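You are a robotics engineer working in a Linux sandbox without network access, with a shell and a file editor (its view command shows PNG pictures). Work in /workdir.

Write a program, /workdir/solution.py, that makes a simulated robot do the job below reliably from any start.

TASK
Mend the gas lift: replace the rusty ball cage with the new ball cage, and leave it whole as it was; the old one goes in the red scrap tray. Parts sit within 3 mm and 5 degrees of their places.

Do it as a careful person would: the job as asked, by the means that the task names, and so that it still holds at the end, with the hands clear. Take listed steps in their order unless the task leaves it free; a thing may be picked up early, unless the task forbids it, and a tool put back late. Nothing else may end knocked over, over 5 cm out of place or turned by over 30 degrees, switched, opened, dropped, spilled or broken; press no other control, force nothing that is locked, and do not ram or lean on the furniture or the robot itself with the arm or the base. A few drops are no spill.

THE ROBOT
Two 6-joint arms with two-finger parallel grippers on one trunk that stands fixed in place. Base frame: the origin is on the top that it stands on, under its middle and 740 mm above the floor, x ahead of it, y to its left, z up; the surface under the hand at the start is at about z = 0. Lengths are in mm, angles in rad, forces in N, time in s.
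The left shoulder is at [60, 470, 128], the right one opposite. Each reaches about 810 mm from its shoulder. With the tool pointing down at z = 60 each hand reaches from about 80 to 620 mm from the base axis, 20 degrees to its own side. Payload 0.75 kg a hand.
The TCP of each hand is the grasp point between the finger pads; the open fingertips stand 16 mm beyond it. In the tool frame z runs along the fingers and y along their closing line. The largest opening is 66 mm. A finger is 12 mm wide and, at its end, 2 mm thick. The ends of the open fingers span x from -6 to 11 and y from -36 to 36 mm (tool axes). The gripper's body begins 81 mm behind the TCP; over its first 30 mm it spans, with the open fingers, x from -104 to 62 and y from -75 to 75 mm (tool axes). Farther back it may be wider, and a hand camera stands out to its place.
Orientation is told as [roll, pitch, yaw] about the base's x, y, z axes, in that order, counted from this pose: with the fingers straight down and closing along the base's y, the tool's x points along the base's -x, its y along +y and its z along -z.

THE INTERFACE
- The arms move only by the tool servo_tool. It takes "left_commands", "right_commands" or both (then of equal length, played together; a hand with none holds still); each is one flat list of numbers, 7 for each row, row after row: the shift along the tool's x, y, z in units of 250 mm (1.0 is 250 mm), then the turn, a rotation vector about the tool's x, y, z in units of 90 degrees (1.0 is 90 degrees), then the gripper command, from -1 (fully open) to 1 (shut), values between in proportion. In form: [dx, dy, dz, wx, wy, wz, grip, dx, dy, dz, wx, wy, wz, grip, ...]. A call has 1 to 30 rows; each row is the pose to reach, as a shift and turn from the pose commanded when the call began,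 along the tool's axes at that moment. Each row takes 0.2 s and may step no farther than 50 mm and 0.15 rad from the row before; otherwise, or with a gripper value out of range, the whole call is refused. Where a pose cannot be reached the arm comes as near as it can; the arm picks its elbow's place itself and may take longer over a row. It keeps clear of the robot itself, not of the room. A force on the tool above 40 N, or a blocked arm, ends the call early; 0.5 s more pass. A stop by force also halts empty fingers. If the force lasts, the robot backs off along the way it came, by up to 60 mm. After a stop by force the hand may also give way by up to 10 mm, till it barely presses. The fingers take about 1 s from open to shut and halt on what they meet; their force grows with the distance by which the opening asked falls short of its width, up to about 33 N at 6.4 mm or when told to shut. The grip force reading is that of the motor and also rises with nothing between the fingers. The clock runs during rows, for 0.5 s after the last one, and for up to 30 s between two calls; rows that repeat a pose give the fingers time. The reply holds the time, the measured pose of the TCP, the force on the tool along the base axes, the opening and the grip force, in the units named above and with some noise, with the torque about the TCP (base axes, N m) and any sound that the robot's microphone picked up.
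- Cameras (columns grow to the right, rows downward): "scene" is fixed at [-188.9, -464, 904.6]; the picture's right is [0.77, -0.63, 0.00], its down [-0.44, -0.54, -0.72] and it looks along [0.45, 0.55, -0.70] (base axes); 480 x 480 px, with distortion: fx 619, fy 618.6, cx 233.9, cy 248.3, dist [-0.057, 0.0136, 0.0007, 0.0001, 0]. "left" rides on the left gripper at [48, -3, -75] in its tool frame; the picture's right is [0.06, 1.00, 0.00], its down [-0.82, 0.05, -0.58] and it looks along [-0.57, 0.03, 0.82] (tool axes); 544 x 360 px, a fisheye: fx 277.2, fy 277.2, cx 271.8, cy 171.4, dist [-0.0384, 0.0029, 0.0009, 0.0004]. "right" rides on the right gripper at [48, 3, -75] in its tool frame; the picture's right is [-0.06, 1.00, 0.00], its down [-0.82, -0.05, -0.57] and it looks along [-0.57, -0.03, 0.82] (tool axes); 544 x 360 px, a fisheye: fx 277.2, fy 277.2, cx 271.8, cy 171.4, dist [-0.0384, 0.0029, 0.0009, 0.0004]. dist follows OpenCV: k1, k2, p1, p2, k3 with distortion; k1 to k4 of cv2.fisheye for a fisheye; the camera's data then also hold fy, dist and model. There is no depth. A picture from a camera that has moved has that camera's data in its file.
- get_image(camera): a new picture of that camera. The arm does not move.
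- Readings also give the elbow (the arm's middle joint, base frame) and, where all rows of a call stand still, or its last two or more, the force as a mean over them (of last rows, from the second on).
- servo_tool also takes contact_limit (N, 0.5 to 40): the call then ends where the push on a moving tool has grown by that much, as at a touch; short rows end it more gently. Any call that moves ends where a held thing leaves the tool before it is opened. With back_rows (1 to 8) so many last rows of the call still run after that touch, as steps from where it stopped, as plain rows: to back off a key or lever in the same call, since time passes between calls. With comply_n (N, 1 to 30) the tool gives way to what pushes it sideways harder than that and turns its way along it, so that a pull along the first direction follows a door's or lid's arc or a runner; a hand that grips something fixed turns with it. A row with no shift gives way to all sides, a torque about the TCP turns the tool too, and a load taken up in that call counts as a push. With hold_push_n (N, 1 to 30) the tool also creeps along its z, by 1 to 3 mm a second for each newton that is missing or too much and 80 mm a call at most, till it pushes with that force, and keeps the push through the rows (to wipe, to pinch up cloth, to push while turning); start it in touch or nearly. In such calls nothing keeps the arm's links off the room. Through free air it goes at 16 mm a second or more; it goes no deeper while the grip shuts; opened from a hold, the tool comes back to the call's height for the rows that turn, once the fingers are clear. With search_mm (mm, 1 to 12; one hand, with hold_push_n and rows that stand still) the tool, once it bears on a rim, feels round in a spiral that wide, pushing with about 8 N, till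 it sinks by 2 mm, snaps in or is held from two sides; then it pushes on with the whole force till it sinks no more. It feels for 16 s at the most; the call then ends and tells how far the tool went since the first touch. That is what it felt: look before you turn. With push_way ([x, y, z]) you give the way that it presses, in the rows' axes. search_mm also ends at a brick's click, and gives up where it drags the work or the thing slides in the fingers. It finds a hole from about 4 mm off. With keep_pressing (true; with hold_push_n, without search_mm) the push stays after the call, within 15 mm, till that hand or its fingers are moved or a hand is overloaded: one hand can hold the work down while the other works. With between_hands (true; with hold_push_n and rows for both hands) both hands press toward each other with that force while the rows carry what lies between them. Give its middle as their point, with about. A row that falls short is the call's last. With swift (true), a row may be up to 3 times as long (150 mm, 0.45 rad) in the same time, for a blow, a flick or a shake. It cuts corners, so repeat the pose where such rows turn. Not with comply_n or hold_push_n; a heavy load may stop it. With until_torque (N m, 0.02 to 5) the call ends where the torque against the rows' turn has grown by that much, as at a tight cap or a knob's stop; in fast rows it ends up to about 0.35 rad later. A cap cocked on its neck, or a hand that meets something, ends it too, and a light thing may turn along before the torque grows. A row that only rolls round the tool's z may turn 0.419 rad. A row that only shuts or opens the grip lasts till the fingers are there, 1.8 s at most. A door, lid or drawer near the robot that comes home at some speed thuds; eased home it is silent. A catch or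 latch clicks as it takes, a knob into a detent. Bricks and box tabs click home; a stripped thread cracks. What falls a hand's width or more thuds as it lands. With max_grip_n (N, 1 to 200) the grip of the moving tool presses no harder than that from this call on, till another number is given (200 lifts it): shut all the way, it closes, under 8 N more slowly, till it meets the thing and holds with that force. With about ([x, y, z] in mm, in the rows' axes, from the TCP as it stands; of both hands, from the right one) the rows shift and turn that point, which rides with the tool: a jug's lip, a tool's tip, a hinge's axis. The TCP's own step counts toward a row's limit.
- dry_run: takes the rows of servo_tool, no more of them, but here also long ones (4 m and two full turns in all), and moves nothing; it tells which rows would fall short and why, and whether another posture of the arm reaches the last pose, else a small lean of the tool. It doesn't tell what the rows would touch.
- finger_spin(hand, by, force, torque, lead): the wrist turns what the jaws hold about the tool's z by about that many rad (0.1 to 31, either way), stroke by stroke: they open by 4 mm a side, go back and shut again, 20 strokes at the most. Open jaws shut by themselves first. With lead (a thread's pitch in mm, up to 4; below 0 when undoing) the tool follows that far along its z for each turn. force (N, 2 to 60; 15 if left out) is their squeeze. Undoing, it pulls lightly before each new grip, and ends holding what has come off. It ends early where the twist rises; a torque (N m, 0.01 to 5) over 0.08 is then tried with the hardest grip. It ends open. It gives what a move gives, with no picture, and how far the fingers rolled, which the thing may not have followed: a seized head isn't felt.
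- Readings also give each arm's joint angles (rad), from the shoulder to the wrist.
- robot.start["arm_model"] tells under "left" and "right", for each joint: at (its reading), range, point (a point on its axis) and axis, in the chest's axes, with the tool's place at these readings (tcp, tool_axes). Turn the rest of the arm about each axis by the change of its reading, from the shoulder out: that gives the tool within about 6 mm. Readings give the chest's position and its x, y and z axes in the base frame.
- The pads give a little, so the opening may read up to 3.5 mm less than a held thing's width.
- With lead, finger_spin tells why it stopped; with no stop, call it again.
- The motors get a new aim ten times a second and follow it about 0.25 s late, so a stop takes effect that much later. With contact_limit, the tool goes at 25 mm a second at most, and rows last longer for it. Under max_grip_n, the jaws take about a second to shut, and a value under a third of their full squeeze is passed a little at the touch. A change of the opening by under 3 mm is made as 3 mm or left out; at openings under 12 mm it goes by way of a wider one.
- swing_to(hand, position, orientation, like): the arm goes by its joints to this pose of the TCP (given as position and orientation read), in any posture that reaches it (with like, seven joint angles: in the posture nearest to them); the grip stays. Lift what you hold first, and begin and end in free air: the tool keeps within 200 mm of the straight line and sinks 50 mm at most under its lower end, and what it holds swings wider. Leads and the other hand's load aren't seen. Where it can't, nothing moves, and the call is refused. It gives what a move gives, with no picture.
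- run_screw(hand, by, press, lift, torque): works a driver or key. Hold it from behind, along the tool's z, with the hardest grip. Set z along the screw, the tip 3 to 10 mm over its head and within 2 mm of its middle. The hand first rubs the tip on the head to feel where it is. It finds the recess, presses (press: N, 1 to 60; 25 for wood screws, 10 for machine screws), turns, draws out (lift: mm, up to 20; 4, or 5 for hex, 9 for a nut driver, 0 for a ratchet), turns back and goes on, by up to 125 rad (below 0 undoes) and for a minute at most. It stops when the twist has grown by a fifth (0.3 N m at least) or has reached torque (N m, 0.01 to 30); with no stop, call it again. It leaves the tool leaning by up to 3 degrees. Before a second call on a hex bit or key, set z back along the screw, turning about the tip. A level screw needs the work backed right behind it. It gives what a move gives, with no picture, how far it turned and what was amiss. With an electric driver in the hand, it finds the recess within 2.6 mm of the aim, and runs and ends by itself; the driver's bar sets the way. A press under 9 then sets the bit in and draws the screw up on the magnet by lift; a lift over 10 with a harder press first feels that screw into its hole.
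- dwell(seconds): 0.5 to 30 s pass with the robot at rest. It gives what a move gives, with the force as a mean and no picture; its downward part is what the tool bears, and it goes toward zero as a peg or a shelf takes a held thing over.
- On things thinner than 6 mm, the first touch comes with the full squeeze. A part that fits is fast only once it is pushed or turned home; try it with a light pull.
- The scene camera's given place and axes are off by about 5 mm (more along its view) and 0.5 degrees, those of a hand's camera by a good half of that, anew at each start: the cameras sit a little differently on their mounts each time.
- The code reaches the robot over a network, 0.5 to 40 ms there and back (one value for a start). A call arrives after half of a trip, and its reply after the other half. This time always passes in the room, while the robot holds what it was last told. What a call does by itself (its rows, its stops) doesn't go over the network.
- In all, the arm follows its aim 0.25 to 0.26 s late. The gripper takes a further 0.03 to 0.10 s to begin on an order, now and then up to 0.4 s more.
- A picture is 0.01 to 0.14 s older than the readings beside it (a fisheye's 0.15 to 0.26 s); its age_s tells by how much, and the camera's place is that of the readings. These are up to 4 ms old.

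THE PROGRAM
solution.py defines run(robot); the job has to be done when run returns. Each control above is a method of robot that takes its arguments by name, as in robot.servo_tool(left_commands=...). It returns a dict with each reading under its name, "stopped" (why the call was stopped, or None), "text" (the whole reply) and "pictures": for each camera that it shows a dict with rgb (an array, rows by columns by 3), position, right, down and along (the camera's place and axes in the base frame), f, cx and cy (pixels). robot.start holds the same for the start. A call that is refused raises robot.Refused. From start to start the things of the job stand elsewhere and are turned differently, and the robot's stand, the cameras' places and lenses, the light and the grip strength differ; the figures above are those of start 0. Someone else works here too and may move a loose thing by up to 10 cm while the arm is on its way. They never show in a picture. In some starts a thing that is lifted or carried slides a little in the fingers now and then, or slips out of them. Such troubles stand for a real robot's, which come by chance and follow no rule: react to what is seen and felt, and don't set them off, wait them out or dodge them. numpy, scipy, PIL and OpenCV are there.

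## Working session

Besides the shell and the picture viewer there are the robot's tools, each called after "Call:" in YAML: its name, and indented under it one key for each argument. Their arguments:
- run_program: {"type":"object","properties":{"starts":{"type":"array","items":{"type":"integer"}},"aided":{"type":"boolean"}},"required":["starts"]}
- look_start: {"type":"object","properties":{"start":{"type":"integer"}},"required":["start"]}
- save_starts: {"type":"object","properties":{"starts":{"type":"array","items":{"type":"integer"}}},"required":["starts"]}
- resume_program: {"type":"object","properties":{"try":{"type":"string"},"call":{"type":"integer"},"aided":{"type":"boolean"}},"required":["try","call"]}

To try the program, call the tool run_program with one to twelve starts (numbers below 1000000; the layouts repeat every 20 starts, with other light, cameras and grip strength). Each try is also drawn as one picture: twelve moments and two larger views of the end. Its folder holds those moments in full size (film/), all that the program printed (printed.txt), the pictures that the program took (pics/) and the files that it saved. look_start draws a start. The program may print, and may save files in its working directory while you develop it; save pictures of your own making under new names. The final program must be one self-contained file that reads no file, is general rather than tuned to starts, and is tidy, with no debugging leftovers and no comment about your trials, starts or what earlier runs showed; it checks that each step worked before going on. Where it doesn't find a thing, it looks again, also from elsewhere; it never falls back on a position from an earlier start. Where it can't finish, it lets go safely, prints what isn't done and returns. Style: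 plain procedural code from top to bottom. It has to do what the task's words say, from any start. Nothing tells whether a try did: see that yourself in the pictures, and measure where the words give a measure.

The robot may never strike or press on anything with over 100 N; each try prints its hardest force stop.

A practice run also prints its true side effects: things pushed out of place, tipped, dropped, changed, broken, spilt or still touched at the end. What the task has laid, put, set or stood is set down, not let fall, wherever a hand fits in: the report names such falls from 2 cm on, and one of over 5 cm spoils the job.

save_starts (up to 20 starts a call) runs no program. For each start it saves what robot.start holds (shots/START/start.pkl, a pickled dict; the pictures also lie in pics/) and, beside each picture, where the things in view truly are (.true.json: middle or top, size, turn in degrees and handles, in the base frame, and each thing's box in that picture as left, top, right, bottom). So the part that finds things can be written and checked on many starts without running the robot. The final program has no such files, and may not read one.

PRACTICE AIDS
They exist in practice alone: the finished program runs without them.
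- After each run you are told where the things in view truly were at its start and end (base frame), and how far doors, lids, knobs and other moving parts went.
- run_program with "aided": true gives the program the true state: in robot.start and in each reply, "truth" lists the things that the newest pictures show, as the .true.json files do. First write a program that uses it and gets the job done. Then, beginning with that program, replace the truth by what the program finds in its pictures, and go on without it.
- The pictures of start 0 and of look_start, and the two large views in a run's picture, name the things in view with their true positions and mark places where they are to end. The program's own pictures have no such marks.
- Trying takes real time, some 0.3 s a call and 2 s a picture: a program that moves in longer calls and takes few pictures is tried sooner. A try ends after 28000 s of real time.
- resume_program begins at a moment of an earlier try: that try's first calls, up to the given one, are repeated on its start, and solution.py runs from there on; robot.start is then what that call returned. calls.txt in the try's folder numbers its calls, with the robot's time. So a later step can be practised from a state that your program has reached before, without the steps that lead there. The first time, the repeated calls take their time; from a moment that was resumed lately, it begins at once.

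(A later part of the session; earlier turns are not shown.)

View /workdir/runs/071_start206/film.png

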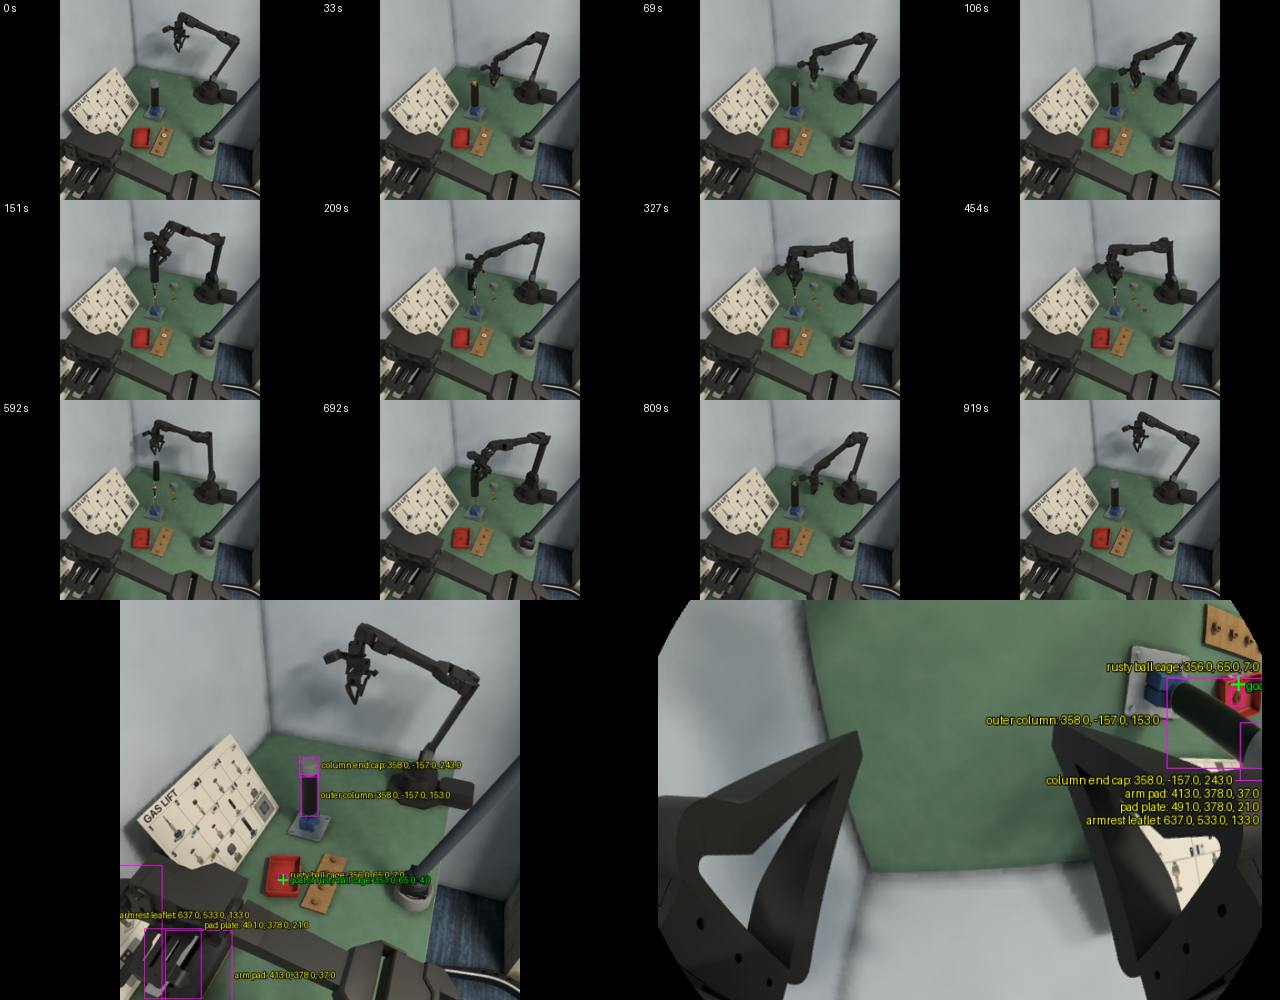

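```bash
cd /workdir && cmp solution.py runs/071_start206/solution.py && echo "same as the file that was run"
```

```text
same as the file that was run
```

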